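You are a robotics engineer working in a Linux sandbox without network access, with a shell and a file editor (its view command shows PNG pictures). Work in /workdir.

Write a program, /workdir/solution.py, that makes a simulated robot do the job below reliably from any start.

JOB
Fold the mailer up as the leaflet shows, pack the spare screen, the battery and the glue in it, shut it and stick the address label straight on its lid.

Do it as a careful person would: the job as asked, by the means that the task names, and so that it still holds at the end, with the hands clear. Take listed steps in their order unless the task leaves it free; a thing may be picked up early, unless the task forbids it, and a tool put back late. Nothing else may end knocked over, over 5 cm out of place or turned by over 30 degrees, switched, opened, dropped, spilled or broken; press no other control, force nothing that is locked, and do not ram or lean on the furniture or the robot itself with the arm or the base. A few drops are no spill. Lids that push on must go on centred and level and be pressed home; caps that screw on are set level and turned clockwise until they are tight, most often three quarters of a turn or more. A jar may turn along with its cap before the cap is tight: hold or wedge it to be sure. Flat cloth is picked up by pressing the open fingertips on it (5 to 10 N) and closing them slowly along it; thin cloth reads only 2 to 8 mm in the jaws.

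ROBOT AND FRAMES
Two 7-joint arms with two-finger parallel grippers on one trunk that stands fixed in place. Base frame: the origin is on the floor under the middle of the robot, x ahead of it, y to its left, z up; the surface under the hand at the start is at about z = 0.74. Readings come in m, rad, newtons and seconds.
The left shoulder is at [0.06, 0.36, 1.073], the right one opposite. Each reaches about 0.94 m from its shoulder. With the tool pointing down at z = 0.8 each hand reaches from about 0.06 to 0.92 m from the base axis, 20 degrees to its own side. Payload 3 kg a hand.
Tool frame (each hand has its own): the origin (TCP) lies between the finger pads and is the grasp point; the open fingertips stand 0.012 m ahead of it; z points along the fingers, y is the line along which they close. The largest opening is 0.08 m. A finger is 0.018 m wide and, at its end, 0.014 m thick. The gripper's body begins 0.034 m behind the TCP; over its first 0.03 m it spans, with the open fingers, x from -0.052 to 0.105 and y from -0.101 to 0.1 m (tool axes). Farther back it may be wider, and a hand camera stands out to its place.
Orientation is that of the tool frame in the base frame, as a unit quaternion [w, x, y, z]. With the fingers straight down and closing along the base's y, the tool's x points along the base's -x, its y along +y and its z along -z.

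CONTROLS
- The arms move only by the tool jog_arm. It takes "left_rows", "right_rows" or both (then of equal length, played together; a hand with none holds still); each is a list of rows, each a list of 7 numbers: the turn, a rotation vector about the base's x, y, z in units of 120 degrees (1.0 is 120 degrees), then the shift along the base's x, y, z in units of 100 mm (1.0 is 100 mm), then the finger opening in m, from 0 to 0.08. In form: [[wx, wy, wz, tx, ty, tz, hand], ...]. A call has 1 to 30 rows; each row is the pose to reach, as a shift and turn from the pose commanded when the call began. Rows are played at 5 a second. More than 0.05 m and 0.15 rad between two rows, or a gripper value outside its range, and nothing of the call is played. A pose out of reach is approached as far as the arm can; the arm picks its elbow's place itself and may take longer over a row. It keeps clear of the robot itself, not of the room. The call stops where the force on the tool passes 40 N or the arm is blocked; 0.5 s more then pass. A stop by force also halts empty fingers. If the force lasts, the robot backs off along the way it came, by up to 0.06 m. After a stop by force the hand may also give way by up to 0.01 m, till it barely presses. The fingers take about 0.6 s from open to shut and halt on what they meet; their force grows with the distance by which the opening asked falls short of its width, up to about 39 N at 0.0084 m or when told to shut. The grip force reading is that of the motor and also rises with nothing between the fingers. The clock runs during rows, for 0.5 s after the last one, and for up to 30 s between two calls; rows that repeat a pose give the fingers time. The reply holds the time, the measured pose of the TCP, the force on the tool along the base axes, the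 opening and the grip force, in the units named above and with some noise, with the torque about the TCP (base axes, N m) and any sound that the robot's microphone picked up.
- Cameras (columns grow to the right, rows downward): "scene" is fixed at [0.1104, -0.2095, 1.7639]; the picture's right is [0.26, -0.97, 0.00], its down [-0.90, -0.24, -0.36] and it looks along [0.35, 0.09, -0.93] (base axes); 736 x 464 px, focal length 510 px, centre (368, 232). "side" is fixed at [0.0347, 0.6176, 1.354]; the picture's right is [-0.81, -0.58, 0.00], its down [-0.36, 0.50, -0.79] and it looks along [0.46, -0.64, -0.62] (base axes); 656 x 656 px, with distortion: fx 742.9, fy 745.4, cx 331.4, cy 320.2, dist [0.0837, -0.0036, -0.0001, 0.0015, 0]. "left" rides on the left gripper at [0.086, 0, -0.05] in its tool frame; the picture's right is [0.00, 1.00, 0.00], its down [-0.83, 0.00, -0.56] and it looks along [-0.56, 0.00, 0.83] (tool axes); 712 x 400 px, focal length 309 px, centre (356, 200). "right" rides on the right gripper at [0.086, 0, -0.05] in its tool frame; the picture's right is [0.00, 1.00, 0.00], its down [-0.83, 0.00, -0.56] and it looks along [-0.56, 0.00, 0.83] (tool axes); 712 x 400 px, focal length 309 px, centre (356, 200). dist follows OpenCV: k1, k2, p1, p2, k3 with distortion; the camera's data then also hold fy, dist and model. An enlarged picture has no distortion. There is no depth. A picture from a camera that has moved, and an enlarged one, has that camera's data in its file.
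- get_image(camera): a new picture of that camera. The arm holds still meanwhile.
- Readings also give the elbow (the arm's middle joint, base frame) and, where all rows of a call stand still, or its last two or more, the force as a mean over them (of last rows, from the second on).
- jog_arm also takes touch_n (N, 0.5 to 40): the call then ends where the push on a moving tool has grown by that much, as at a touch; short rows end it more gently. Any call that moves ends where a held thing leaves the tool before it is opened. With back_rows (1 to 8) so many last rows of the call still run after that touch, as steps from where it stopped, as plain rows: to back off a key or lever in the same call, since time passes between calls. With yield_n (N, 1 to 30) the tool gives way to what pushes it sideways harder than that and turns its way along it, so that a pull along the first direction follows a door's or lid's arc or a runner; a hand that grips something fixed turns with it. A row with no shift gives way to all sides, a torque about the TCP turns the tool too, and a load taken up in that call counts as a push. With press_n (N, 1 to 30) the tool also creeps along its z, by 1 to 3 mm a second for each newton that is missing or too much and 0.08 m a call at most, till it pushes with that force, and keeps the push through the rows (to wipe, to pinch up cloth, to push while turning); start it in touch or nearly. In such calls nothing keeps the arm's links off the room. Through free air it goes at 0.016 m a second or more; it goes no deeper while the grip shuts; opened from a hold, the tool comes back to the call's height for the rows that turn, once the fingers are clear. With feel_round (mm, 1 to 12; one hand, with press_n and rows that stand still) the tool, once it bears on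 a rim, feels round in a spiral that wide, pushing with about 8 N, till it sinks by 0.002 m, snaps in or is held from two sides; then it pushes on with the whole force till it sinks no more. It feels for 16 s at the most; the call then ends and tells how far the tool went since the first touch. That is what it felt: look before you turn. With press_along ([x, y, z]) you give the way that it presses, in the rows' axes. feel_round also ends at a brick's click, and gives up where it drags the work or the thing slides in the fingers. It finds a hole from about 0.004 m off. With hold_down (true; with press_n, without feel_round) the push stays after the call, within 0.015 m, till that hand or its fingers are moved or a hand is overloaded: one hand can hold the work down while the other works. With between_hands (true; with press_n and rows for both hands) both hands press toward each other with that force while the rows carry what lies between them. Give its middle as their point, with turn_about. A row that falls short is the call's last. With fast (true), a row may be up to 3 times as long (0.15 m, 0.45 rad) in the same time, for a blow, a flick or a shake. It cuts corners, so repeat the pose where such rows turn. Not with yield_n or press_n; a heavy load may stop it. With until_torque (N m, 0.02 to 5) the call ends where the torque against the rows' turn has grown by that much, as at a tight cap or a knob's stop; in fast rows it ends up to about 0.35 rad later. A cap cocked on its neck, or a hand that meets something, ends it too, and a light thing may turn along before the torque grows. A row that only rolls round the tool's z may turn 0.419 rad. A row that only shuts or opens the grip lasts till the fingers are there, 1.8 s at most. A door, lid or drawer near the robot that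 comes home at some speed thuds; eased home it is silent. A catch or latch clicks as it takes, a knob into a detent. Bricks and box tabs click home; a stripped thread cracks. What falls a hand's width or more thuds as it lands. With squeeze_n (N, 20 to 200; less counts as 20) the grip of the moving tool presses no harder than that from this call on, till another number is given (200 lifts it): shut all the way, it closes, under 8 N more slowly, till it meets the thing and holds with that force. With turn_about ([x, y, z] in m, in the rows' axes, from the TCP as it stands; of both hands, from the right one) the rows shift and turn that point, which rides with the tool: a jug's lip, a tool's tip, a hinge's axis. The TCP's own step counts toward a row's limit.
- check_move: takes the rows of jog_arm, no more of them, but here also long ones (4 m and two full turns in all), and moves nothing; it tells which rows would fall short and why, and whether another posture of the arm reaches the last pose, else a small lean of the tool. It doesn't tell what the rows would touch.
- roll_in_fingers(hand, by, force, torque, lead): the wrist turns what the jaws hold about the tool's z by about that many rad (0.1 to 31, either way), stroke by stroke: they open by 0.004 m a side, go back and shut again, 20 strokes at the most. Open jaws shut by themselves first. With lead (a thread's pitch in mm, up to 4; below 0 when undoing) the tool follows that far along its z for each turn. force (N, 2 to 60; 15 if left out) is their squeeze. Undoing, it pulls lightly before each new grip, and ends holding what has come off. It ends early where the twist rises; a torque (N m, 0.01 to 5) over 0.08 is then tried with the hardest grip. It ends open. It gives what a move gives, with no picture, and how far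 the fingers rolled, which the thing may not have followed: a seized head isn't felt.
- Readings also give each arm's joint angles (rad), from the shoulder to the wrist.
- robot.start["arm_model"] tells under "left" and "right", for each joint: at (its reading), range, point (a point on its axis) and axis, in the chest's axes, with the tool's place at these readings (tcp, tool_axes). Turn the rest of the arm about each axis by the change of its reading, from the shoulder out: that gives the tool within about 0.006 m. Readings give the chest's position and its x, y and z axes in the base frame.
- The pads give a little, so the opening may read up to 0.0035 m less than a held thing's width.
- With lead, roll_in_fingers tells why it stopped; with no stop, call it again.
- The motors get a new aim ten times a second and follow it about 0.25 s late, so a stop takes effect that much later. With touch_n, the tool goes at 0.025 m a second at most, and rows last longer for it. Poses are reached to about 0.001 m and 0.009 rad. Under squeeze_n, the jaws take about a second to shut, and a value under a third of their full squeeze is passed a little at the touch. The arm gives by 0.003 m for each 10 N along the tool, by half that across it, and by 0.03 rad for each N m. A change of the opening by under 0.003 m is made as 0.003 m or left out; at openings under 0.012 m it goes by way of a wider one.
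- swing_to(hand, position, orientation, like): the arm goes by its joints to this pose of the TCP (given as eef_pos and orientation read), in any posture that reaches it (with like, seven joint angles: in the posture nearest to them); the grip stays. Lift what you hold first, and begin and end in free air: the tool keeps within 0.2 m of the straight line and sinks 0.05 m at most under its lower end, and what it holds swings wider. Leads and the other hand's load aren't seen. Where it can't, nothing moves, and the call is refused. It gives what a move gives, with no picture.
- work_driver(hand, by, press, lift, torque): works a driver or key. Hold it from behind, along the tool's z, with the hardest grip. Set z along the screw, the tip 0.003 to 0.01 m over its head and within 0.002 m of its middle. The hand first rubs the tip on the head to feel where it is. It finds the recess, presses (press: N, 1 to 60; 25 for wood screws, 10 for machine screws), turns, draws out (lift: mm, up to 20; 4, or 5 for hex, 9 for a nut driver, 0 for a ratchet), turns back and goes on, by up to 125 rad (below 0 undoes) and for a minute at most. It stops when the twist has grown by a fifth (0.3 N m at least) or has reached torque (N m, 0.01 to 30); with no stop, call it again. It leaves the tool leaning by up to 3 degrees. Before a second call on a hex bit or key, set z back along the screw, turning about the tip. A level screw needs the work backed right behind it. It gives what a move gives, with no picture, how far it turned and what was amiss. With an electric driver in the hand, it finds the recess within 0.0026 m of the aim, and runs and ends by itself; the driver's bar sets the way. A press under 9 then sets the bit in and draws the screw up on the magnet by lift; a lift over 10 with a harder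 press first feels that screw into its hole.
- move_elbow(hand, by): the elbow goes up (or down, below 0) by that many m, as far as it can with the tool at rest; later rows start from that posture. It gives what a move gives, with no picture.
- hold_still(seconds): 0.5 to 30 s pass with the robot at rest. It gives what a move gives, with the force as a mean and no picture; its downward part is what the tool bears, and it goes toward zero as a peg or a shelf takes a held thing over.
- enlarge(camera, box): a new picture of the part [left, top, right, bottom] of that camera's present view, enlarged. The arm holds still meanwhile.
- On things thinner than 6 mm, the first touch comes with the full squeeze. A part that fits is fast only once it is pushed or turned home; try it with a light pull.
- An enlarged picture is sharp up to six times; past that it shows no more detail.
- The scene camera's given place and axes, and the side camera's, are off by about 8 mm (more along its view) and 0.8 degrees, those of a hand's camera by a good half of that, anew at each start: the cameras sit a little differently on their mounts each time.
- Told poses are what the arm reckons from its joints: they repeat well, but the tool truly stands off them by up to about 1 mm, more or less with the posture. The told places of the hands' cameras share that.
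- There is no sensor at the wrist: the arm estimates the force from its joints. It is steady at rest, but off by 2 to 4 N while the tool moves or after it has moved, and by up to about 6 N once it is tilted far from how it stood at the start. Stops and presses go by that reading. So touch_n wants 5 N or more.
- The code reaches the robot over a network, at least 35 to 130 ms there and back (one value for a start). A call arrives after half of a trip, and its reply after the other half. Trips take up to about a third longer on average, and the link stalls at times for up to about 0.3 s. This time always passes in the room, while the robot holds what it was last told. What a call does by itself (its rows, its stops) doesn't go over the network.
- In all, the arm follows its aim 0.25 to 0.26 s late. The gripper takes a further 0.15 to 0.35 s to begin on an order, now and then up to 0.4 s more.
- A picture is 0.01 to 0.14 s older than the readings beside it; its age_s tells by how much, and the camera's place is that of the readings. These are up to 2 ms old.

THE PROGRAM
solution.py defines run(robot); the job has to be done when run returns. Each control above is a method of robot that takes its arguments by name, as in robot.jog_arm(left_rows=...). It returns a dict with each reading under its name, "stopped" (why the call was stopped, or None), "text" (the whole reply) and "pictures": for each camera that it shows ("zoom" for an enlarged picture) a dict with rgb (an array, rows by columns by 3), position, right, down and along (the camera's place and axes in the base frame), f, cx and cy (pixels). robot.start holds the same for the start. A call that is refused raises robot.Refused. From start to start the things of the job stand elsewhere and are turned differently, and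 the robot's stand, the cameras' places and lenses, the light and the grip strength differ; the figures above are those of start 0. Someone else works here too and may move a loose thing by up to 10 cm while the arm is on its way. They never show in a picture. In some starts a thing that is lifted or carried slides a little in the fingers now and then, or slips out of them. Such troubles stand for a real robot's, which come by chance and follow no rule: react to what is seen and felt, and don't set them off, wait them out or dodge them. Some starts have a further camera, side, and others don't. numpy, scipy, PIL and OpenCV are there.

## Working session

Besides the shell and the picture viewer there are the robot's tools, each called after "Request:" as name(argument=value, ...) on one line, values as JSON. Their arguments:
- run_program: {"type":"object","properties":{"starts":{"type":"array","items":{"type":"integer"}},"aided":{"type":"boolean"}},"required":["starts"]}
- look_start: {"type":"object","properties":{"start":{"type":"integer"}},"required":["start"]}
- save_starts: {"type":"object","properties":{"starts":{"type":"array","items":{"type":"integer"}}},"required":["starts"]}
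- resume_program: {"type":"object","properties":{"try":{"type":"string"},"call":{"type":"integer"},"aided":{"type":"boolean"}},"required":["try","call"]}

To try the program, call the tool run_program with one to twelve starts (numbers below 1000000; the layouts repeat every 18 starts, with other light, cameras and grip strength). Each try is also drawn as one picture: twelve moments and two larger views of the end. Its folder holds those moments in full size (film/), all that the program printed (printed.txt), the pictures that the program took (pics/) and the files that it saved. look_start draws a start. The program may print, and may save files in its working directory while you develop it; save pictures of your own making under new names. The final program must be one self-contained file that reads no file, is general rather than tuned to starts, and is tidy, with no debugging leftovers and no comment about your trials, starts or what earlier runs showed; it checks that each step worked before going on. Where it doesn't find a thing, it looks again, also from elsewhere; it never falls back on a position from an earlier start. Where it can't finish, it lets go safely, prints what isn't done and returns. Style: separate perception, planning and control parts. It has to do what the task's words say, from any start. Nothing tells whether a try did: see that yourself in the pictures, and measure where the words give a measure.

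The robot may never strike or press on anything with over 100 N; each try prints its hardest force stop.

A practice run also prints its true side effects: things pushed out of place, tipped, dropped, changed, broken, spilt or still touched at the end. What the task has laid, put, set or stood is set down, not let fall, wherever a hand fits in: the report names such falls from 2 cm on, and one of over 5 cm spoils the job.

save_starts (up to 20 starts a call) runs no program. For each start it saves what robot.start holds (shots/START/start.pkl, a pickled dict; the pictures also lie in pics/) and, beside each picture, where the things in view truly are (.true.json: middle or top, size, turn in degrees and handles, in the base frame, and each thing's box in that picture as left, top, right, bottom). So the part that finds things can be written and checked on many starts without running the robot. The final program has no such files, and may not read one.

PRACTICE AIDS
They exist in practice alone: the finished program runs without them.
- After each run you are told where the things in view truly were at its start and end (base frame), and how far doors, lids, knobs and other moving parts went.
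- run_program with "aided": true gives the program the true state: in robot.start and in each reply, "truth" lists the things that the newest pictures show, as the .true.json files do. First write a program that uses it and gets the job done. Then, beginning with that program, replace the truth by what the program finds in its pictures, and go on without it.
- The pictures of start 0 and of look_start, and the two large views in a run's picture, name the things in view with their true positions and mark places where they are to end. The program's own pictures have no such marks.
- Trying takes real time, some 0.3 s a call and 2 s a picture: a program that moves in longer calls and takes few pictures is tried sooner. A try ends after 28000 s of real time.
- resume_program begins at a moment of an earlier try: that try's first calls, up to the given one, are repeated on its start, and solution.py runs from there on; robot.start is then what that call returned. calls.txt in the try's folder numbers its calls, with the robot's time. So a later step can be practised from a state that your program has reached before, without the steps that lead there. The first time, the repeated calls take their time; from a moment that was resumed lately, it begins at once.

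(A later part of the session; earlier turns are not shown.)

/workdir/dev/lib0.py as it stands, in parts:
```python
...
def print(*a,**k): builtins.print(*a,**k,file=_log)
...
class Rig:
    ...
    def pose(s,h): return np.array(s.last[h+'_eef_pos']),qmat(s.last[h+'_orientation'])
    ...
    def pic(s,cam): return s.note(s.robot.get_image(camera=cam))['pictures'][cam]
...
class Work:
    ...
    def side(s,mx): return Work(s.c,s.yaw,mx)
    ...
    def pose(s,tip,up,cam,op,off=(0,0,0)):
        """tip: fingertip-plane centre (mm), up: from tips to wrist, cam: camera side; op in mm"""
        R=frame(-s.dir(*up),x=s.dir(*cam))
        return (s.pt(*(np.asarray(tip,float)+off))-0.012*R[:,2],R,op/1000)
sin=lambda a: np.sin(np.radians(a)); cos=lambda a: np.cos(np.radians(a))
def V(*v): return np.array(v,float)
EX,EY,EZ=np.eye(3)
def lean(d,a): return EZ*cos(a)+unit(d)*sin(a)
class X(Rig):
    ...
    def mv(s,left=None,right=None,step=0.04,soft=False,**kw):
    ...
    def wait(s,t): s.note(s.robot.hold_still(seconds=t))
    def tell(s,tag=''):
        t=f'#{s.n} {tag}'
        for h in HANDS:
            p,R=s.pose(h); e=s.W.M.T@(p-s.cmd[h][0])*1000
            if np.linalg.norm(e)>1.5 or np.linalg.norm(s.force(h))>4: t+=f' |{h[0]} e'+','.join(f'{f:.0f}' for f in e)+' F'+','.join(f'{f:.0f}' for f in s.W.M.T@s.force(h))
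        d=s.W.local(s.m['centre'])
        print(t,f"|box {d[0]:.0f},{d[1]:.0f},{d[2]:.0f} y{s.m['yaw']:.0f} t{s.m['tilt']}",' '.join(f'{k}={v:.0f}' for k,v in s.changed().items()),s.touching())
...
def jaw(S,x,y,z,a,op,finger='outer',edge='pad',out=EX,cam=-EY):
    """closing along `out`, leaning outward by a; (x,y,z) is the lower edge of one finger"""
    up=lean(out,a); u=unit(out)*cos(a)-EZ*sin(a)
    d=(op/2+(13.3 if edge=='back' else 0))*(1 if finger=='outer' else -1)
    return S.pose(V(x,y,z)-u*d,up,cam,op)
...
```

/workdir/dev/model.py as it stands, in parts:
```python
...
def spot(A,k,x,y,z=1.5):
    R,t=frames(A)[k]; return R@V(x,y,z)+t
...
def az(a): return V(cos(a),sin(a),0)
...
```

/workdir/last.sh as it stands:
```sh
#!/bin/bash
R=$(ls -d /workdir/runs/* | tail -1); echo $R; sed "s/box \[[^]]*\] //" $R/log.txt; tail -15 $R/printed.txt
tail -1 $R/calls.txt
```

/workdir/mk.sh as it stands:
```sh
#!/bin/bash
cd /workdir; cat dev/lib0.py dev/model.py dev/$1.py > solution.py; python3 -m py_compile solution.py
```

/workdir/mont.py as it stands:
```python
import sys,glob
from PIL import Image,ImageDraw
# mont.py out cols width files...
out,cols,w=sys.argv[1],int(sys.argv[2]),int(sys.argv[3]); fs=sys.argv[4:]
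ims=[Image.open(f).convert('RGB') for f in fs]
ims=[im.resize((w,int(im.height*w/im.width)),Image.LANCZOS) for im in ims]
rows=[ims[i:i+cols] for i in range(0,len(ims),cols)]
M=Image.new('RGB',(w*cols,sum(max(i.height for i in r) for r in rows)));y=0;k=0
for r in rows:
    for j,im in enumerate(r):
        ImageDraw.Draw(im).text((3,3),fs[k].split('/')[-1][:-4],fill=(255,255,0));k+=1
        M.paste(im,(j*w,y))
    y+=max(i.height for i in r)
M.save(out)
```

```bash
cd /workdir; ./last.sh; python3 mont.py /tmp/m.png 2 700 $(ls -d runs/* | tail -1)/pics/*.png
```

```text
/workdir/runs/067_start14
STOP 2 stopped in row 2 (right hand): the held thing left the tool; the commanded pose is now the measured one
#3 ((90.5, 30, 0, 22), 0.022, 1.2) |box 1,1,1 y-86 t0 Riw=126 Ltop=4 Row=90 Rtop=34 Liw=60 Rfe=90 Low=85 Rbe=90 Lfe=88 Lbe=87 F=75 B=71 T=15 [l Low:0 Liw:1] [r Row:-0 Rtop:-0 Riw:0]
STOP 4 stopped in row 1 (right hand): the held thing left the tool; the commanded pose is now the measured one
#5 ((90.5, 30, 0, 18), 0.0167, 4.2) |box 1,1,1 y-86 t0 Riw=123 Rtop=44 [l Low:0 Liw:1] [r Row:-1 Rtop:-0 Riw:1]
STOP 6 stopped in row 1 (right hand): the held thing left the tool; the commanded pose is now the measured one
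#7 ((90.5, 30, 0, 14), 0.0095, 35.5) |box -1,1,2 y-86 t0 Riw=126 Rtop=53 [l Low:-0 Liw:1] [r Riw:-0 Row:-0 Rtop:0]
#8 ((90.5, 30, 0, 9), 0.0091, 10.6) |box 1,1,1 y-86 t0 Riw=122 Rtop=56 [l Low:-0 Liw:0] [r Riw:-1 Row:-0 Rtop:0]
STOP 9 stopped in row 1 (right hand): the held thing left the tool; the commanded pose is now the measured one
STOP 10 stopped in row 1 (right hand): the held thing left the tool; the commanded pose is now the measured one
#11 ((90.5, 25, 0, 9), 0.0087, 38.3) |box 1,1,2 y-86 t0  [l Low:0 Liw:1] [r Row:-0 Rtop:-0 Riw:-0 slab/Rtop:-0 slab/Riw:-0]
#12 ((90.5, 21, 0, 9), 0.0087, 37.5) |r e-0,1,4 F3,-3,11 |box 1,1,2 y-86 t0 Rtop=58 [l Low:0 Liw:1] [r Row:-1 Rtop:-1 slab/Rtop:-0 slab/Riw:-0 Riw:0]
#13 ((90.5, 18, 0, 9), 0.0087, 37.7) |l e-1,-0,1 F-2,-2,2 |r e-0,1,7 F3,-4,18 |box 1,1,2 y-86 t0  [l Low:1 Liw:1] [r Row:-1 Rtop:-1 slab/Rtop:-0 slab/Riw:-0 Riw:0]
#14 ((90.5, 15, 0, 9), 0.0087, 37.3) |l e-1,-0,1 F-2,-2,2 |r e-0,1,10 F6,-7,27 |box 1,1,1 y-86 t0  [l Liw:1 Low:1] [r Row:-1 Rtop:-1 slab/Rtop:-0 slab/Riw:-0 Riw:0]
#16 released |box 38,1,48 y-86 t32 Riw=106 Row=88 Rtop=39 Liw=64 Low=83 
125 330.4 s enlarge
```

View /tmp/m.png

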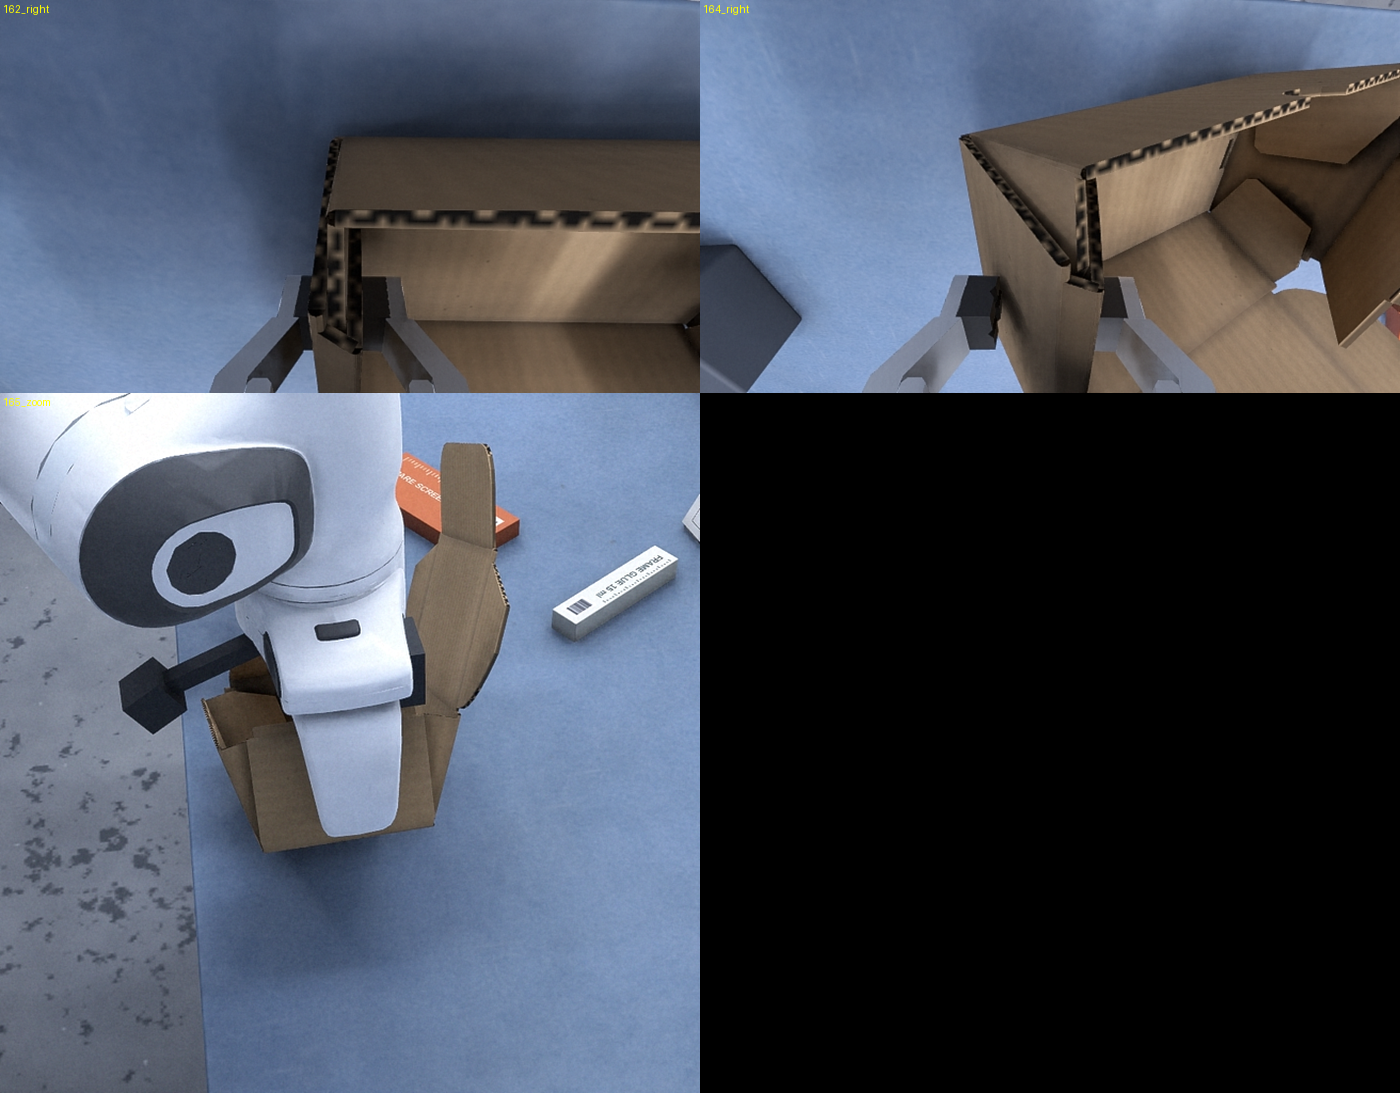

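```bash
cd /workdir; cat > dev/z9.py <<'EOF'
def main(robot):
    g=X(robot,14); W=g.W; L,R=W.side(-1),W.side(1); Y=-3; g.A.update(F=78,B=70,T=15)
    P=lambda S,x,z,a,op: jaw(S,x,Y,z,a,op)
    g.cmd['right']=list(P(R,90.5,30,10,30))
    for q in ((90.5,30,0,12.5),(90.5,25,0,12.5),(90.5,21,0,12.5),(90.5,18,0,12.5),(90.5,15,0,12.5),(90.5,12,0,12.5)):
        g.mv(right=[P(R,*q)],step=0.008); g.tell((q,g.last['right_opening'],g.last['right_gripper_force']))
    g.pic('right')
    g.mv(right=[P(R,90.5,26,0,12.5),P(R,100,30,0,30)]); g.tell('released'); g.pic('right')
EOF
./mk.sh z9
```

```text
(no output)
```

Request:
resume_program(try="066_start14", call=107, aided=true)

```text
start 14: the program ran to its end; ended at 322 s after 11 calls; force stops 0; side effects: order mailer right side is still touched; order mailer right inner is still touched; order mailer left inner is still touched; picture: runs/068_start14/film.png
truly, at the start (base frame, m): mailer middle [0.449, 0.106, 0.741], turned -86.0 degrees; spare screen middle [0.583, 0.398, 0.748], turned -55.0 degrees; mailer inside top [0.453, 0.106, 0.743], turned -86.0 degrees; battery middle [0.48, 0.523, 0.748], turned -6.0 degrees; glue middle [0.7, 0.265, 0.749], turned -145.0 degrees; address label middle [0.588, -0.326, 0.815], turned -82.0 degrees; mailer left inner wall middle [0.435, 0.297, 0.741], turned to -0.0 degrees (shut 90.0, open 0.0); label feeder middle [0.628, -0.32, 0.777], turned -82.0 degrees; mailer right lid wing middle [0.616, 0.017, 0.741], turned to 0.0 degrees (shut 90.0, open 0.0); mailer left wall top middle [0.437, 0.262, 0.741], turned to -0.0 degrees (shut 90.0, open 0.0); mailer right back ear middle [0.536, 0.005, 0.741], turned to 0.0 degrees (shut 90.0, open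 0.0); mailer left outer wall middle [0.44, 0.226, 0.741], turned to -0.0 degrees (shut 90.0, open 0.0); mailer right inner wall middle [0.463, -0.086, 0.741], turned to -0.0 degrees (shut 90.0, open 0.0); mailer left back ear middle [0.521, 0.217, 0.741], turned to 0.0 degrees (shut 90.0, open 0.0); mailer right wall top middle [0.46, -0.051, 0.741], turned to -0.0 degrees (shut 90.0, open 0.0); mailer right outer wall middle [0.457, -0.015, 0.741], turned to -0.0 degrees (shut 90.0, open 0.0)
truly, at the end (base frame, m): mailer middle [0.457, 0.066, 0.741], turned -86.0 degrees; spare screen middle [0.583, 0.398, 0.748], turned -55.0 degrees; mailer inside top [0.461, 0.066, 0.743], turned -86.0 degrees; battery middle [0.48, 0.523, 0.748], turned -6.0 degrees; glue middle [0.7, 0.265, 0.749], turned -145.0 degrees; address label middle [0.588, -0.326, 0.815], turned -82.0 degrees; mailer right inner wall middle [0.462, -0.004, 0.784], turned to 109.9 degrees (shut 90.0, open 0.0); mailer left wall top middle [0.45, 0.167, 0.809], turned to 5.1 degrees (shut 90.0, open 0.0); mailer right outer wall middle [0.463, -0.023, 0.774], turned to 88.9 degrees (shut 90.0, open 0.0); mailer left inner wall middle [0.452, 0.141, 0.829], turned to 64.5 degrees (shut 90.0, open 0.0); mailer right wall top middle [0.463, -0.021, 0.809], turned to 42.1 degrees (shut 90.0, open 0.0); mailer right front ear middle [0.427, -0.022, 0.777], turned to 89.1 degrees (shut 90.0, open 0.0); mailer left outer wall middle [0.451, 0.16, 0.774], turned to 78.6 degrees (shut 90.0, open 0.0); mailer right back ear middle [0.503, -0.016, 0.778], turned to 89.0 degrees (shut 90.0, open 0.0); mailer left front ear middle [0.415, 0.15, 0.777], turned to 85.5 degrees (shut 90.0, open 0.0); mailer left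 back ear middle [0.491, 0.155, 0.778], turned to 84.5 degrees (shut 90.0, open 0.0)
truly, parts that move: mailer left inner wall turns from 90 (shut) to 0 (open) degrees: -0 at the start, -0 to 64.5 on the way, 64.5 at the end; mailer right lid wing turns from 90 (shut) to 0 (open) degrees: 0 at the start, 0 to 0 on the way, 0 at the end; mailer left wall top turns from 90 (shut) to 0 (open) degrees: -0 at the start, -0 to 5.1 on the way, 5.1 at the end; mailer right back ear turns from 90 (shut) to 0 (open) degrees: 0 at the start, 0 to 90.2 on the way, 89 at the end; mailer left outer wall turns from 90 (shut) to 0 (open) degrees: -0 at the start, -0 to 86.5 on the way, 78.6 at the end; mailer right inner wall turns from 90 (shut) to 0 (open) degrees: -0 at the start, -0 to 132.8 on the way, 109.9 at the end; mailer left back ear turns from 90 (shut) to 0 (open) degrees: 0 at the start, 0 to 87.9 on the way, 84.5 at the end; mailer right wall top turns from 90 (shut) to 0 (open) degrees: -0 at the start, -0 to 57 on the way, 42.1 at the end
```

```bash
cd /workdir; ./last.sh; python3 mont.py /tmp/m.png 2 700 $(ls -d runs/* | tail -1)/pics/*.png
```

```text
/workdir/runs/068_start14
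#2 ((90.5, 30, 0, 12.5), 0.0148, 11.0) |r e-1,-1,1 F0,0,1 |box 2,-0,1 y-86 t0 Riw=125 Ltop=5 Row=90 Rtop=44 Liw=62 Rfe=90 Low=84 Rbe=90 Lfe=88 Lbe=87 F=76 B=70 T=15 [l Low:0 Liw:1] [r Row:-0 Rtop:-0 Riw:-0]
#3 ((90.5, 25, 0, 12.5), 0.0129, 6.9) |r e1,-0,5 F4,-0,10 |box 2,-0,1 y-86 t0 Riw=123 Rtop=50 [l Low:0 Liw:1] [r Row:-0 Rtop:-0 Riw:0]
STOP 4 stopped in row 1 (right hand): the held thing left the tool; the commanded pose is now the measured one
#5 ((90.5, 21, 0, 12.5), 0.0129, 2.6) |r e-0,1,4 F4,-2,9 |box 1,2,1 y-86 t0 Riw=120 Rtop=54 [l Low:0 Liw:1] [r Row:-1 slab/Rtop:-0 slab/Riw:-0 Rtop:-0 Riw:0]
#6 ((90.5, 18, 0, 12.5), 0.0129, 2.8) |r e-0,1,7 F5,-2,16 |box 1,2,1 y-86 t0  [l Low:0 Liw:1] [r Row:-1 slab/Rtop:-1 slab/Riw:-1 Rtop:-0 Riw:0]
#7 ((90.5, 15, 0, 12.5), 0.0129, 3.6) |r e-1,1,10 F6,-4,22 |box 1,2,1 y-86 t0  [l Low:0 Liw:1] [r Row:-1 slab/Rtop:-1 slab/Riw:-1 Rtop:-0 Riw:0]
#8 ((90.5, 12, 0, 12.5), 0.0133, 4.2) |r e-1,1,13 F7,-6,29 |box 1,2,1 y-86 t0 Riw=117 Rtop=57 [l Low:0 Liw:1] [r Row:-1 slab/Rtop:-1 slab/Riw:-1 Rtop:-0 Riw:0]
#10 released |box 9,1,1 y-86 t0 Riw=110 Row=89 Rtop=42 Liw=64 Low=79 Lfe=86 Lbe=84 [l Liw:1] [r Row:-0 Rtop:-0 Riw:0]
118 322.5 s get_image
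```

```bash
cd /workdir; cat runs/056*/calls.txt | tr '\n' ';'; echo; cut -c1-200 runs/056*/log.txt; grep -l "wait(30)\|wait(5)\|wait(10)" dev/*.py
```

```text
1 3.2 s jog_arm;2 4.3 s jog_arm;3 5.9 s jog_arm;4 7.0 s jog_arm;5 8.0 s jog_arm;6 8.9 s jog_arm;7 11.4 s jog_arm;8 13.0 s jog_arm;9 14.1 s jog_arm;10 15.0 s jog_arm;11 15.8 s jog_arm;12 16.9 s jog_arm;13 17.9 s jog_arm;14 21.0 s jog_arm;15 24.2 s jog_arm;16 25.7 s jog_arm;17 27.0 s jog_arm;18 29.4 s jog_arm;19 30.8 s jog_arm;20 32.3 s jog_arm;21 34.5 s jog_arm;22 38.0 s jog_arm;23 42.2 s jog_arm;24 42.9 s jog_arm;25 45.5 s jog_arm;26 46.9 s jog_arm;27 48.2 s jog_arm;28 50.5 s jog_arm;29 54.3 s jog_arm;30 58.2 s jog_arm;31 60.2 s jog_arm;32 62.2 s jog_arm;33 64.5 s jog_arm;34 80.1 s hold_still;35 82.9 s jog_arm;36 83.8 s jog_arm;37 86.2 s jog_arm;38 87.5 s jog_arm;39 91.2 s jog_arm;40 92.6 s jog_arm;41 94.1 s jog_arm;42 96.1 s jog_arm;43 98.1 s jog_arm;44 100.0 s jog_arm;45 101.7 s jog_arm;46 101.8 s enlarge;47 117.4 s hold_still;48 120.3 s jog_arm;49 121.5 s jog_arm;50 121.5 s enlarge;
#1 preload |l e-2,7,3 F-2,15,1 |r e-0,-5,0 F-0,-14,4 |box -0,-7,2 y-86 t0 F=15 [l T:-2 LID:0 table:0] [r F:-1]
#2 lifted |l e-2,5,4 F-0,15,4 |r e-0,-6,0 F-1,-13,4 |box -1,-8,1 y-86 t0 T=13 F=15 [l T:-2 LID:0] [r F:-2]
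#3 lifted |l e-2,5,3 F-1,11,6 |r e-0,-6,0 F-0,-12,3 |box -0,-7,2 y-86 t0 T=36 F=15 [l T:-2] [r F:-1]
#4 released |l e-1,0,-0 F-1,-1,-0 |r e0,-0,0 F0,-1,-0 |box -0,-1,2 y-86 t0 T=14 F=15 [r F:-1]
#6 ready |l e-0,-1,-0 F-0,-1,1 |r e0,-1,0 F1,-0,1 |box -0,-2,1 y-86 t0 T=15 F=15 [l T:-2]
#7 50 |l e-1,2,2 F-1,4,2 |r e-0,-3,1 F1,-7,2 |box 0,2,6 y-86 t5 T=17 F=41 B=5 [l T:0] [r F:-7]
#8 90 |l e-1,2,1 F-1,4,2 |r e-0,-2,0 F2,-5,1 |box 0,2,5 y-86 t4 T=16 F=84 B=4 [l T:-0] [r F:-3]
#9 141 |l e-2,3,2 F-1,7,2 |r e-1,-4,1 F-0,-10,6 |box -1,3,4 y-86 t3 T=17 F=139 Rfe=-4 Lfe=-4 B=3 [l T:-1] [r F:2] [arms blade/hand:40]
#11 released |l e-1,-0,-0 F-2,0,1 |r e0,0,1 F-0,-0,-1 |box -0,-2,2 y-86 t0 T=15 F=84 [l T:-1]
#12 done |l e-0,-0,-0 F-2,-0,1 |r e-0,-1,0 F2,-0,-0 |box -0,-2,2 y-86 t0 T=15 F=84 
#14 hold |l e-0,-1,0 F-1,-1,0 |r e0,0,7 F-1,-8,19 |box 0,0,2 y-86 t0 T=15 F=84 [r Riw:0]
#16 10 |l e-0,-1,-0 F-1,1,2 |r e0,0,7 F-1,-8,17 |box 0,0,2 y-86 t0 T=24 F=84 LID=8 B=7 [l T:-1] [r Riw:0]
#17 30 |l e-1,-1,-1 F-1,1,-0 |r e0,0,7 F-2,-8,17 |box -0,-1,2 y-86 t0 T=24 F=84 LID=14 B=24 [l T:0] [r Riw:1]
#18 60 |l e-0,-0,-0 F-1,1,-0 |r e0,0,7 F-1,-8,18 |box -0,-1,2 y-86 t0 T=22 F=84 LID=13 B=55 [l T:1] [r Riw:-0]
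#19 90 |l e-1,-0,-0 F-0,-1,1 |r e0,0,7 F-1,-8,19 |box -0,-1,2 y-86 t0 T=21 F=84 LID=11 B=87 [l T:0] [r Riw:0]
#20 120 |l e-1,-0,0 F-3,-1,0 |r e0,0,7 F-1,-8,19 |box -0,-1,2 y-86 t0 T=19 F=84 LID=9 B=87 [r Riw:0]
#21 140 |l e-1,-1,0 F-2,-2,3 |r e0,0,7 F-1,-9,20 |box -0,-1,2 y-86 t0 T=19 F=84 LID=14 B=87 [r Riw:0]
#23 held |l e-1,-1,0 F-1,-1,2 |r e0,0,7 F-1,-8,19 |box 0,0,2 y-86 t0 T=20 F=84 LID=13 B=87 Rbe=-3 [r Riw:0]
#24 released |l e-0,-0,-0 F-0,-3,-0 |r e0,1,7 F-1,-8,20 |box 0,0,2 y-86 t0 T=15 F=84 B=80 [r Riw:0]
#25 done |l e-1,-1,0 F-2,-2,-0 |r e0,1,7 F-1,-7,19 |box 0,0,2 y-86 t0 T=15 F=84 B=80 [r Riw:0]
dev/y0.py
```

```bash
cd /workdir; cat > dev/w1.py <<'EOF'
def main(robot):
    g=X(robot,14); W=g.W; g.A.update(F=84,B=135)
    Tu=lambda y,z,a=2.5,op=80,x=0: jaw(W,x,y,z,a,op,out=EY,cam=-EX)
    T0=15
    def arc(th):
        l=np.clip(0.8*th,0,8); A={'B':th,'LID':l,'T':T0+0.35*l}; a=22
        c=spot(A,'T',0,267.5,0); t=max(sum(A.values()),90-a); return Tu(c[1]-12*cos(t),max(7,c[2]-12*sin(t)),a)
    g.tell('start')
    for n in (1,1,3):
        for _ in range(n): g.wait(30)
        g.tell('held')
        g.mv(left=[arc(t) for t in np.arange(132,60,-7)]); g.tell('released'); g.wait(10); g.tell('10 s on')
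        g.mv(left=[arc(t) for t in np.arange(63,141,7)])
EOF
./mk.sh w1
```

```text
(no output)
```

Request:
resume_program(try="056_start14", call=47, aided=true)

```text
start 14: the program ran to its end; ended at 321 s after 15 calls; force stops 0; side effects: order mailer flap is still touched; order mailer right inner is still touched; picture: runs/069_start14/film.png
truly, at the start (base frame, m): mailer middle [0.449, 0.106, 0.741], turned -86.0 degrees; spare screen middle [0.583, 0.398, 0.748], turned -55.0 degrees; mailer inside top [0.453, 0.106, 0.743], turned -86.0 degrees; battery middle [0.48, 0.523, 0.748], turned -6.0 degrees; glue middle [0.7, 0.265, 0.749], turned -145.0 degrees; address label middle [0.588, -0.326, 0.815], turned -82.0 degrees; mailer left inner wall middle [0.435, 0.297, 0.741], turned to -0.0 degrees (shut 90.0, open 0.0); label feeder middle [0.628, -0.32, 0.777], turned -82.0 degrees; mailer right lid wing middle [0.616, 0.017, 0.741], turned to 0.0 degrees (shut 90.0, open 0.0); mailer left wall top middle [0.437, 0.262, 0.741], turned to -0.0 degrees (shut 90.0, open 0.0); mailer right back ear middle [0.536, 0.005, 0.741], turned to 0.0 degrees (shut 90.0, open 0.0); mailer left outer wall middle [0.44, 0.226, 0.741], turned to -0.0 degrees (shut 90.0, open 0.0); mailer right inner wall middle [0.463, -0.086, 0.741], turned to -0.0 degrees (shut 90.0, open 0.0); mailer left back ear middle [0.521, 0.217, 0.741], turned to 0.0 degrees (shut 90.0, open 0.0); mailer right wall top middle [0.46, -0.051, 0.741], turned to -0.0 degrees (shut 90.0, open 0.0); mailer right outer wall middle [0.457, -0.015, 0.741], turned to -0.0 degrees (shut 90.0, open 0.0)
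truly, at the end (base frame, m): mailer middle [0.45, 0.075, 0.742], turned -86.0 degrees; spare screen middle [0.583, 0.398, 0.748], turned -55.0 degrees; mailer inside top [0.454, 0.075, 0.743], turned -86.0 degrees; battery middle [0.48, 0.523, 0.748], turned -6.0 degrees; glue middle [0.7, 0.265, 0.749], turned -145.0 degrees; address label middle [0.588, -0.326, 0.815], turned -82.0 degrees; mailer right inner wall middle [0.464, -0.116, 0.741], turned to 0.5 degrees (shut 90.0, open 0.0); mailer right wall top middle [0.462, -0.082, 0.741], turned to -0.5 degrees (shut 90.0, open 0.0); mailer tuck flap middle [0.342, 0.067, 0.839], turned to 17.6 degrees (shut 90.0, open 0.0); mailer right outer wall middle [0.459, -0.046, 0.742], turned to -0.0 degrees (shut 90.0, open 0.0); mailer right back ear middle [0.485, -0.029, 0.763], turned to -2.2 degrees (shut 90.0, open 0.0); mailer right front ear middle [0.405, -0.035, 0.772], turned to -0.9 degrees (shut 90.0, open 0.0); mailer right lid wing middle [0.418, -0.028, 0.809], turned to 0.1 degrees (shut 90.0, open 0.0); mailer lid middle [0.411, 0.072, 0.809], turned to 13.2 degrees (shut 90.0, open 0.0); mailer front wall middle [0.398, 0.071, 0.773], turned to 83.3 degrees (shut 90.0, open 0.0); mailer left lid wing middle [0.404, 0.173, 0.809], turned to 0.1 degrees (shut 90.0, open 0.0)
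truly, parts that move: mailer left inner wall turns from 90 (shut) to 0 (open) degrees: -0 at the start, -0 to -0 on the way, -0 at the end; mailer right lid wing turns from 90 (shut) to 0 (open) degrees: 0 at the start, 0 to 0.1 on the way, 0.1 at the end; mailer left wall top turns from 90 (shut) to 0 (open) degrees: -0 at the start, -0 to -0 on the way, -0 at the end; mailer right back ear turns from 90 (shut) to 0 (open) degrees: 0 at the start, -4.2 to 0.2 on the way, -2.2 at the end; mailer left outer wall turns from 90 (shut) to 0 (open) degrees: -0 at the start, -0 to -0 on the way, 0 at the end; mailer right inner wall turns from 90 (shut) to 0 (open) degrees: -0 at the start, -0 to 0.7 on the way, 0.5 at the end; mailer left back ear turns from 90 (shut) to 0 (open) degrees: 0 at the start, 0 to 0 on the way, 0 at the end; mailer right wall top turns from 90 (shut) to 0 (open) degrees: -0 at the start, -0.5 to -0 on the way, -0.5 at the end
```

```bash
cd /workdir; ./last.sh
```

```text
/workdir/runs/069_start14
#1 start |r e0,0,0 F-1,-7,19 |box 0,0,2 y-86 t0 T=20 Rbe=-3 LID=13 F=84 B=135 [l T:-5] [r Riw:0]
#2 held |r e-0,0,0 F-2,-7,19 |box 0,0,2 y-86 t0 B=137 [l T:-0] [r Riw:0]
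#3 released |r e-0,0,0 F-2,-7,18 |box 0,0,2 y-86 t0 T=15 Rbe=-1 LID=1 B=80 [r Riw:0]
#4 10 s on |r e-0,0,0 F-2,-6,18 |box 0,0,2 y-86 t0  [r Riw:0]
#6 held |r e-0,1,0 F-2,-6,18 |box 0,0,2 y-86 t0 T=17 Rbe=-4 LID=13 B=137 [l T:-1] [r Riw:0]
#7 released |r e-0,1,0 F-2,-6,19 |box 0,0,2 y-86 t0 T=15 Rbe=-1 LID=1 B=80 [r Riw:0]
#8 10 s on |r e-0,1,0 F-2,-6,18 |box 0,0,2 y-86 t0  [r Riw:0]
#12 held |r e-0,1,0 F-2,-5,17 |box 0,0,2 y-86 t0 T=18 Rbe=-4 LID=13 B=138 [l T:2] [r Riw:0]
#13 released |r e-0,1,0 F-2,-5,18 |box 0,0,2 y-86 t0 T=15 Rbe=-1 LID=1 B=80 [r Riw:0]
#14 10 s on |r e-0,1,0 F-2,-5,17 |box 0,0,2 y-86 t0  [r Riw:0]
62 321.1 s jog_arm
```

```bash
cd /workdir; cat runs/068*/calls.txt | tail -12 | tr '\n' ';'; cat > dev/z9.py <<'EOF'
def main(robot):
    g=X(robot,14); W=g.W; L,R=W.side(-1),W.side(1); Y=-3; g.A.update(F=78,B=70,T=15)
    P=lambda S,x,z,a,op: jaw(S,x,Y,z,a,op)
    Q=lambda z,op=12.5,t=12: R.pose((84.3,Y,z),lean(-EY,t),-EY,op)
    g.cmd['right']=list(P(R,90.5,30,10,30))
    g.mv(right=[Q(31)],step=0.008); g.tell(('pinch',g.last['right_opening'],g.last['right_gripper_force']))
    g.mv(left=[P(L,105,46,45,50),P(L,122,44,45,50),P(L,148,43,45,50),P(L,190,50,45,50),P(L,215,70,40,50),P(L,215,150,20,50)],step=0.02); g.tell('left off')
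    Fr=lambda y,z,a=20,op=80,x=-55: jaw(W,x,y,z,a,op,out=-EY,cam=-EX)
    g.mv(left=[Fr(-85,150),Fr(-85,52)]); g.tell('front')
    g.mv(left=[Fr(-65,52),Fr(-50,52)],step=0.006); g.tell('F pushed')
    g.mv(left=[Fr(-70,52)],step=0.01); g.tell('F released')
    Tu=lambda y,z,a=22,op=80,x=-55: jaw(W,x,y,z,a,op,out=EY,cam=-EX)
    g.mv(left=[Fr(-85,150,20),Fr(-85,270,0),Tu(120,270),Tu(120,200)]); g.tell('back')
    for y in (70,50,35,25):
        g.mv(left=[Tu(y,200)],step=0.012); g.tell(y)
    g.mv(left=[Tu(90,200)],step=0.012); g.tell('B released')
    for z in (26,22,19,16,13):
        g.mv(right=[Q(z,t=0)],step=0.008); g.tell((z,g.last['right_opening'],g.last['right_gripper_force']))
    g.pic('right')
    g.mv(right=[Q(24,t=0),Q(26,30,0)]); g.tell('released'); g.pic('right')
EOF
./mk.sh z9
```

```text
107 312.4 s jog_arm;108 313.7 s hold_still;109 314.7 s jog_arm;110 315.5 s jog_arm;111 316.8 s jog_arm;112 318.1 s jog_arm;113 319.0 s jog_arm;114 319.8 s jog_arm;115 320.6 s jog_arm;116 320.8 s get_image;117 322.3 s jog_arm;118 322.5 s get_image;
```

Request:
resume_program(try="066_start14", call=107, aided=true)

```text
start 14: the program ran to its end; ended at 322 s after 5 calls; force stops 0; side effects: order mailer right side is still touched; order mailer right inner is still touched; picture: runs/070_start14/film.png
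truly, at the start (base frame, m): mailer middle [0.449, 0.106, 0.741], turned -86.0 degrees; spare screen middle [0.583, 0.398, 0.748], turned -55.0 degrees; mailer inside top [0.453, 0.106, 0.743], turned -86.0 degrees; battery middle [0.48, 0.523, 0.748], turned -6.0 degrees; glue middle [0.7, 0.265, 0.749], turned -145.0 degrees; address label middle [0.588, -0.326, 0.815], turned -82.0 degrees; mailer left inner wall middle [0.435, 0.297, 0.741], turned to -0.0 degrees (shut 90.0, open 0.0); label feeder middle [0.628, -0.32, 0.777], turned -82.0 degrees; mailer right lid wing middle [0.616, 0.017, 0.741], turned to 0.0 degrees (shut 90.0, open 0.0); mailer left wall top middle [0.437, 0.262, 0.741], turned to -0.0 degrees (shut 90.0, open 0.0); mailer right back ear middle [0.536, 0.005, 0.741], turned to 0.0 degrees (shut 90.0, open 0.0); mailer left outer wall middle [0.44, 0.226, 0.741], turned to -0.0 degrees (shut 90.0, open 0.0); mailer right inner wall middle [0.463, -0.086, 0.741], turned to -0.0 degrees (shut 90.0, open 0.0); mailer left back ear middle [0.521, 0.217, 0.741], turned to 0.0 degrees (shut 90.0, open 0.0); mailer right wall top middle [0.46, -0.051, 0.741], turned to -0.0 degrees (shut 90.0, open 0.0); mailer right outer wall middle [0.457, -0.015, 0.741], turned to -0.0 degrees (shut 90.0, open 0.0)
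truly, at the end (base frame, m): mailer middle [0.454, 0.074, 0.742], turned -86.0 degrees; spare screen middle [0.583, 0.398, 0.748], turned -55.0 degrees; mailer inside top [0.458, 0.074, 0.743], turned -86.0 degrees; battery middle [0.48, 0.523, 0.748], turned -6.0 degrees; glue middle [0.7, 0.265, 0.749], turned -145.0 degrees; address label middle [0.588, -0.326, 0.815], turned -82.0 degrees; mailer right inner wall middle [0.46, -0.005, 0.779], turned to 120.4 degrees (shut 90.0, open 0.0); mailer right outer wall middle [0.461, -0.014, 0.774], turned to 90.4 degrees (shut 90.0, open 0.0); mailer right wall top middle [0.461, -0.011, 0.809], turned to 53.1 degrees (shut 90.0, open 0.0); mailer right front ear middle [0.424, -0.013, 0.777], turned to 89.9 degrees (shut 90.0, open 0.0); mailer right back ear middle [0.5, -0.008, 0.778], turned to 90.0 degrees (shut 90.0, open 0.0); mailer front wall middle [0.397, 0.07, 0.773], turned to 74.6 degrees (shut 90.0, open 0.0); mailer left front ear middle [0.411, 0.161, 0.777], turned to 76.9 degrees (shut 90.0, open 0.0); mailer back wall middle [0.515, 0.079, 0.772], turned to 69.3 degrees (shut 90.0, open 0.0); mailer left inner wall middle [0.444, 0.214, 0.822], turned to 45.7 degrees (shut 90.0, open 0.0); mailer right lid wing middle [0.55, -0.02, 0.846], turned to 0.0 degrees (shut 90.0, open 0.0)
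truly, parts that move: mailer left inner wall turns from 90 (shut) to 0 (open) degrees: -0 at the start, -0 to 61 on the way, 45.7 at the end; mailer right lid wing turns from 90 (shut) to 0 (open) degrees: 0 at the start, 0 to 0 on the way, 0 at the end; mailer left wall top turns from 90 (shut) to 0 (open) degrees: -0 at the start, -0 to 4.4 on the way, 1.4 at the end; mailer right back ear turns from 90 (shut) to 0 (open) degrees: 0 at the start, 0 to 90.1 on the way, 90 at the end; mailer left outer wall turns from 90 (shut) to 0 (open) degrees: -0 at the start, -0 to 86.5 on the way, 84.8 at the end; mailer right inner wall turns from 90 (shut) to 0 (open) degrees: -0 at the start, -0 to 132.8 on the way, 120.4 at the end; mailer left back ear turns from 90 (shut) to 0 (open) degrees: 0 at the start, 0 to 87.9 on the way, 87.2 at the end; mailer right wall top turns from 90 (shut) to 0 (open) degrees: -0 at the start, -0 to 53.1 on the way, 53.1 at the end
```

```bash
cd /workdir; ./last.sh; python3 mont.py /tmp/m.png 2 700 $(ls -d runs/* | tail -1)/pics/*.png
```

```text
/workdir/runs/070_start14
#2 ('pinch', 0.0137, 6.1) |r e-0,-0,1 F1,0,2 |box 1,-0,1 y-86 t0 Riw=123 Ltop=4 Row=90 Rtop=48 Liw=61 Rfe=90 Low=85 Rbe=90 Lfe=88 Lbe=87 F=76 B=70 T=15 [l Low:-0 Liw:1] [r Riw:-1 Row:0 Rtop:0]
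#3 left off |box 1,-1,1 y-86 t0 Riw=121 Ltop=1 Rtop=53 Liw=46 [r Row:-0 Rtop:-0 Riw:-0 slab/Riw:1 slab/Rtop:2]
     > left hand out of reach, approached as far as the arm can: row 15 (row 15: the arm would meet the other arm; short by 0.023 m and 0.0 rad)
#4 ABORT |l e1,-0,56 F-1,0,2 |box 1,-1,2 y-86 t0 Lfe=77 [r Row:-0 Rtop:-0 Riw:0 slab/Riw:1 slab/Rtop:1] [arms l7/blade:10]
112 322.3 s enlarge
```

```bash
cd /workdir; cat runs/070*/calls.txt | tail -6 | tr '\n' ';'; cat > dev/z9.py <<'EOF'
def main(robot):
    g=X(robot,14); W=g.W; L,R=W.side(-1),W.side(1); Y=-3; g.A.update(F=76,B=70,T=15,Low=45)
    P=lambda S,x,z,a,op: jaw(S,x,Y,z,a,op)
    Q=lambda z,op=12.5,t=12: R.pose((84.3,Y,z),lean(-EY,t),-EY,op)
    Fr=lambda x,y,z: L.pose((x,y-8.5,z),V(0.75,-0.3,1),-EY,0)
    g.mv(left=[Fr(200,-100,150),Fr(55,-85,50)]); g.tell('front')
    g.mv(left=[Fr(55,-65,50),Fr(55,-49,50)],step=0.006); g.tell('F pushed')
    g.mv(left=[Fr(55,-70,50)],step=0.01); g.tell('F released')
    Tu=lambda x,y,z: L.pose((x,y+8.5,z),V(1,0.1,1),-EY,0)
    g.mv(left=[Fr(200,-100,150),Tu(200,-60,250),Tu(150,130,250),Tu(45,130,198)]); g.tell('back')
    for y in (90,70,50,35,25):
        g.mv(left=[Tu(45,y,200)],step=0.012); g.tell(y)
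    g.mv(left=[Tu(45,90,200)],step=0.012); g.tell('B released')
    for z in (26,22,19,16,13):
        g.mv(right=[Q(z,t=0)],step=0.008); g.tell((z,g.last['right_opening'],g.last['right_gripper_force']))
    g.pic('right')
    g.mv(right=[Q(24,t=0),Q(26,30,0)]); g.tell('released'); g.pic('right')
EOF
./mk.sh z9
```

```text
107 312.4 s jog_arm;108 313.7 s hold_still;109 314.9 s jog_arm;110 318.5 s jog_arm;111 322.3 s jog_arm;112 322.3 s enlarge;
```

Request:
resume_program(try="070_start14", call=110, aided=true)

```text
start 14: the program ran to its end; ended at 322 s after 3 calls; force stops 0; side effects: order mailer right side is still touched; order mailer right inner is still touched; picture: runs/071_start14/film.png
truly, at the start (base frame, m): mailer middle [0.449, 0.106, 0.741], turned -86.0 degrees; spare screen middle [0.583, 0.398, 0.748], turned -55.0 degrees; mailer inside top [0.453, 0.106, 0.743], turned -86.0 degrees; battery middle [0.48, 0.523, 0.748], turned -6.0 degrees; glue middle [0.7, 0.265, 0.749], turned -145.0 degrees; address label middle [0.588, -0.326, 0.815], turned -82.0 degrees; mailer left inner wall middle [0.435, 0.297, 0.741], turned to -0.0 degrees (shut 90.0, open 0.0); label feeder middle [0.628, -0.32, 0.777], turned -82.0 degrees; mailer right lid wing middle [0.616, 0.017, 0.741], turned to 0.0 degrees (shut 90.0, open 0.0); mailer left wall top middle [0.437, 0.262, 0.741], turned to -0.0 degrees (shut 90.0, open 0.0); mailer right back ear middle [0.536, 0.005, 0.741], turned to 0.0 degrees (shut 90.0, open 0.0); mailer left outer wall middle [0.44, 0.226, 0.741], turned to -0.0 degrees (shut 90.0, open 0.0); mailer right inner wall middle [0.463, -0.086, 0.741], turned to -0.0 degrees (shut 90.0, open 0.0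); mailer left back ear middle [0.521, 0.217, 0.741], turned to 0.0 degrees (shut 90.0, open 0.0); mailer right wall top middle [0.46, -0.051, 0.741], turned to -0.0 degrees (shut 90.0, open 0.0); mailer right outer wall middle [0.457, -0.015, 0.741], turned to -0.0 degrees (shut 90.0, open 0.0)
truly, at the end (base frame, m): mailer middle [0.454, 0.074, 0.742], turned -86.0 degrees; spare screen middle [0.583, 0.398, 0.748], turned -55.0 degrees; mailer inside top [0.458, 0.074, 0.743], turned -86.0 degrees; battery middle [0.48, 0.523, 0.748], turned -6.0 degrees; glue middle [0.7, 0.265, 0.749], turned -145.0 degrees; address label middle [0.588, -0.326, 0.815], turned -82.0 degrees; mailer right inner wall middle [0.46, -0.005, 0.779], turned to 120.4 degrees (shut 90.0, open 0.0); mailer right outer wall middle [0.461, -0.014, 0.774], turned to 90.4 degrees (shut 90.0, open 0.0); mailer right wall top middle [0.461, -0.011, 0.809], turned to 53.0 degrees (shut 90.0, open 0.0); mailer right front ear middle [0.424, -0.013, 0.777], turned to 89.9 degrees (shut 90.0, open 0.0); mailer right back ear middle [0.5, -0.008, 0.778], turned to 90.0 degrees (shut 90.0, open 0.0); mailer front wall middle [0.397, 0.07, 0.773], turned to 74.6 degrees (shut 90.0, open 0.0); mailer back wall middle [0.515, 0.079, 0.772], turned to 69.3 degrees (shut 90.0, open 0.0); mailer right lid wing middle [0.55, -0.02, 0.846], turned to 0.0 degrees (shut 90.0, open 0.0); mailer left inner wall middle [0.444, 0.214, 0.822], turned to 45.7 degrees (shut 90.0, open 0.0); mailer lid middle [0.542, 0.081, 0.847], turned to 0.5 degrees (shut 90.0, open 0.0)
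truly, parts that move: mailer left inner wall turns from 90 (shut) to 0 (open) degrees: -0 at the start, -0 to 61 on the way, 45.7 at the end; mailer right lid wing turns from 90 (shut) to 0 (open) degrees: 0 at the start, 0 to 0 on the way, 0 at the end; mailer left wall top turns from 90 (shut) to 0 (open) degrees: -0 at the start, -0 to 4.4 on the way, 1.4 at the end; mailer right back ear turns from 90 (shut) to 0 (open) degrees: 0 at the start, 0 to 90.1 on the way, 90 at the end; mailer left outer wall turns from 90 (shut) to 0 (open) degrees: -0 at the start, -0 to 86.5 on the way, 84.8 at the end; mailer right inner wall turns from 90 (shut) to 0 (open) degrees: -0 at the start, -0 to 132.8 on the way, 120.4 at the end; mailer left back ear turns from 90 (shut) to 0 (open) degrees: 0 at the start, 0 to 87.9 on the way, 87.2 at the end; mailer right wall top turns from 90 (shut) to 0 (open) degrees: -0 at the start, -0 to 53 on the way, 53 at the end
```

```bash
cd /workdir; ./last.sh; python3 mont.py /tmp/m.png 2 700 $(ls -d runs/* | tail -1)/pics/*.png
```

```text
/workdir/runs/071_start14
     > left hand out of reach, approached as far as the arm can: row 3 (row 3: joint 4 at its end (1 is at the shoulder); short by 0.031 m and 0.105 rad)
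#2 ABORT |l e-142,16,103 F-3,-1,2 |box 0,0,2 y-86 t0 Riw=120 Row=90 Rtop=53 Rfe=90 Rbe=90 F=75 Liw=46 B=69 T=15 Low=45 [r Row:-1 Rtop:-0 Riw:0 slab/Riw:1 slab/Rtop:1]
113 321.5 s enlarge
```

```bash
cd /workdir; python3 - <<'EOF'
import pickle,numpy as np
np.set_printoptions(precision=4,suppress=True,linewidth=200)
s=pickle.load(open('shots/14/start.pkl','rb'))
for h in ('left','right'):
    m=s['arm_model'][h]
    for k,v in m.items(): print(h,k,np.array(v).tolist())
print([k for k in s])
for i in range(18):
    s=pickle.load(open(f'shots/{i}/start.pkl','rb')); print(i,s['chest position'],np.array(s['chest axes'])[0],s['left_eef_pos'],s['right_eef_pos'],list(s['pictures']))
EOF
```

```text
left at [-0.23265, -0.32184, 0.04398, 2.4953, 0.0171, 0.96813, -0.20106]
left range [[-2.86234, 2.86234], [-1.72788, 1.72788], [-2.86234, 2.86234], [0.10472, 3.03687], [-2.86234, 2.86234], [-0.57596, 3.12414], [-3.64774, 2.07694]]
left point [[0.06, 0.36, 0.0], [0.06, 0.36, 0.0], [-0.0373, 0.337, 0.2998], [0.0396, 0.3515, 0.3258], [0.3957, 0.4224, 0.1761], [0.3957, 0.4224, 0.1761], [0.482, 0.4399, 0.0691]]
left axis [[0.0, 0.0, -1.0], [-0.2305, 0.9731, 0.0], [0.3078, 0.0729, -0.9486], [-0.1898, 0.9817, 0.0139], [-0.8072, -0.1641, 0.567], [-0.1993, 0.9799, -0.0002], [0.0002, 0.0002, 1.0]]
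left slides [False, False, False, False, False, False, False]
left tcp [0.4819, 0.4399, -0.0309]
left tool_axes [[-1.0, 0.0004, 0.0002], [0.0004, 1.0, -0.0002], [-0.0002, -0.0002, -1.0]]
right at [0.31643, 0.28362, 0.07924, 1.71514, -0.02426, 1.14354, 0.40265]
right range [[-2.86234, 2.86234], [-1.72788, 1.72788], [-2.86234, 2.86234], [0.10472, 3.03687], [-2.86234, 2.86234], [-0.57596, 3.12414], [-3.64774, 2.07694]]
right point [[0.06, -0.36, 0.0], [0.06, -0.36, 0.0], [0.144, -0.3325, 0.3034], [0.217, -0.3017, 0.2804], [0.5708, -0.1532, 0.1964], [0.5708, -0.1532, 0.1964], [0.6518, -0.1187, 0.0894]]
right axis [[0.0, 0.0, 1.0], [-0.3112, 0.9503, 0.0], [0.2659, 0.0871, 0.9601], [-0.3825, 0.9237, 0.0222], [0.8374, 0.3567, -0.4142], [-0.3919, 0.92, 0.0002], [0.0001, 0.0002, -1.0]]
right slides [False, False, False, False, False, False, False]
right tcp [0.6518, -0.1186, -0.0106]
right tool_axes [[-1.0, -0.0001, -0.0001], [-0.0001, 1.0, 0.0002], [0.0001, 0.0002, -1.0]]
['stopped', 'text', 'time_s', 'left_eef_pos', 'left_orientation', 'left_contact_force', 'left_wrist_torque', 'left_opening', 'left_gripper_force', 'left_joint angles', 'left_elbow', 'right_eef_pos', 'right_orientation', 'right_contact_force', 'right_wrist_torque', 'right_opening', 'right_gripper_force', 'right_joint angles', 'right_elbow', 'chest position', 'chest axes', 'pictures', 'arm_model']
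0 [0.0, 0.0001, 1.073] [1.     0.0004 0.    ] [0.4812, 0.0633, 1.0219] [0.5578, -0.3124, 0.9875] ['scene', 'right', 'left', 'side']
1 [0.0001, -0.0, 1.0731] [1.     0.0004 0.    ] [0.5147, 0.1907, 1.0012] [0.4969, -0.2514, 1.0454] ['scene', 'right', 'left', 'side']
2 [-0.0001, 0.0001, 1.073] [1.     0.0004 0.    ] [0.5557, 0.2773, 1.0778] [0.5342, -0.2332, 0.9872] ['scene', 'right', 'left', 'side']
3 [-0.0, -0.0, 1.0729] [1. 0. 0.] [0.4786, 0.2096, 1.0833] [0.5185, -0.1907, 1.06] ['scene', 'right', 'left', 'side']
4 [-0.0001, -0.0, 1.0729] [1.     0.0004 0.    ] [0.5405, 0.2285, 1.0271] [0.4888, -0.1599, 0.9825] ['scene', 'right', 'left', 'side']
5 [0.0002, 0.0001, 1.073] [1. 0. 0.] [0.6303, 0.2239, 0.986] [0.6121, -0.2695, 1.0372] ['scene', 'right', 'left', 'side']
6 [-0.0, -0.0, 1.073] [1.     0.0004 0.    ] [0.6372, 0.1807, 1.079] [0.58, -0.2338, 1.0114] ['scene', 'right', 'left', 'side']
7 [0.0, 0.0, 1.0728] [1. 0. 0.] [0.5772, 0.1275, 1.0638] [0.4534, -0.2588, 1.034] ['scene', 'right', 'left', 'side']
8 [0.0, 0.0001, 1.073] [1.     0.0004 0.    ] [0.5903, 0.2476, 0.9776] [0.4968, -0.2462, 1.0293] ['scene', 'right', 'left', 'side']
9 [0.0002, 0.0, 1.0729] [1.     0.0004 0.    ] [0.5823, 0.3214, 1.0653] [0.5328, -0.1139, 1.0117] ['scene', 'right', 'left', 'side']
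10 [-0.0001, 0.0, 1.0729] [1. 0. 0.] [0.4739, 0.3387, 0.9954] [0.6723, -0.1327, 1.055] ['scene', 'right', 'left', 'side']
11 [0.0002, 0.0001, 1.073] [1.     0.0004 0.    ] [0.5219, 0.4511, 1.0695] [0.5005, -0.116, 1.0035] ['scene', 'right', 'left', 'side']
12 [0.0001, 0.0, 1.0732] [1. 0. 0.] [0.5971, 0.2356, 0.993] [0.5208, -0.2393, 1.0448] ['scene', 'right', 'left', 'side']
13 [-0.0001, 0.0002, 1.073] [1. 0. 0.] [0.5481, 0.4039, 0.9939] [0.5047, -0.1313, 0.9778] ['scene', 'right', 'left', 'side']
14 [-0.0002, 0.0, 1.073] [1. 0. 0.] [0.482, 0.44, 1.0421] [0.6518, -0.1186, 1.0624] ['scene', 'right', 'left', 'side']
15 [0.0001, -0.0, 1.073] [1. 0. 0.] [0.5335, 0.3215, 1.0371] [0.5152, -0.1559, 1.0191] ['scene', 'right', 'left', 'side']
16 [0.0001, 0.0001, 1.073] [1. 0. 0.] [0.5077, 0.1785, 1.0409] [0.6103, -0.2867, 0.9935] ['scene', 'right', 'left', 'side']
17 [0.0001, -0.0001, 1.0731] [1.     0.0004 0.    ] [0.5907, 0.3559, 0.9836] [0.494, -0.184, 0.9825] ['scene', 'right', 'left', 'side']
```

```bash
cd /workdir; cat > dev/z9.py <<'EOF'
def main(robot):
    g=X(robot,14); W=g.W; L,R=W.side(-1),W.side(1); Y=-3; g.A.update(F=76,B=70,T=15,Low=45)
    Q=lambda z,op=12.5,t=12: R.pose((84.3,Y,z),lean(-EY,t),-EY,op)
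    Fr=lambda x,y,z: L.pose((x,y-53.3,z),lean(EX,20),EX,80)
    g.mv(left=[L.pose((120,-20,170),lean(EX,20),az(-45),80),Fr(70,-50,170),Fr(60,-80,110),Fr(60,-80,50)]); g.tell('front')
    g.mv(left=[Fr(60,-68,50),Fr(60,-54,50)],step=0.006); g.tell('F pushed')
    g.mv(left=[Fr(60,-75,50)],step=0.01); g.tell('F released')
    Tu=lambda x,y,z: L.pose((x,y+13.3,z),lean(EX,20),EX,0)
    g.mv(left=[Fr(60,-80,110),Fr(90,-50,170),Tu(150,-30,240),Tu(150,130,240),Tu(55,130,198)]); g.tell('back')
    for y in (90,70,55,42,32):
        g.mv(left=[Tu(55,y,200)],step=0.012); g.tell(y)
    g.mv(left=[Tu(55,90,200)],step=0.012); g.tell('B released')
    for z in (26,22,19,16,13):
        g.mv(right=[Q(z,t=5)],step=0.008); g.tell((z,g.last['right_opening'],g.last['right_gripper_force']))
    g.pic('right')
    g.mv(right=[Q(24,t=5),Q(26,30,5)]); g.tell('released'); g.pic('right')
EOF
./mk.sh z9
```

```text
(no output)
```

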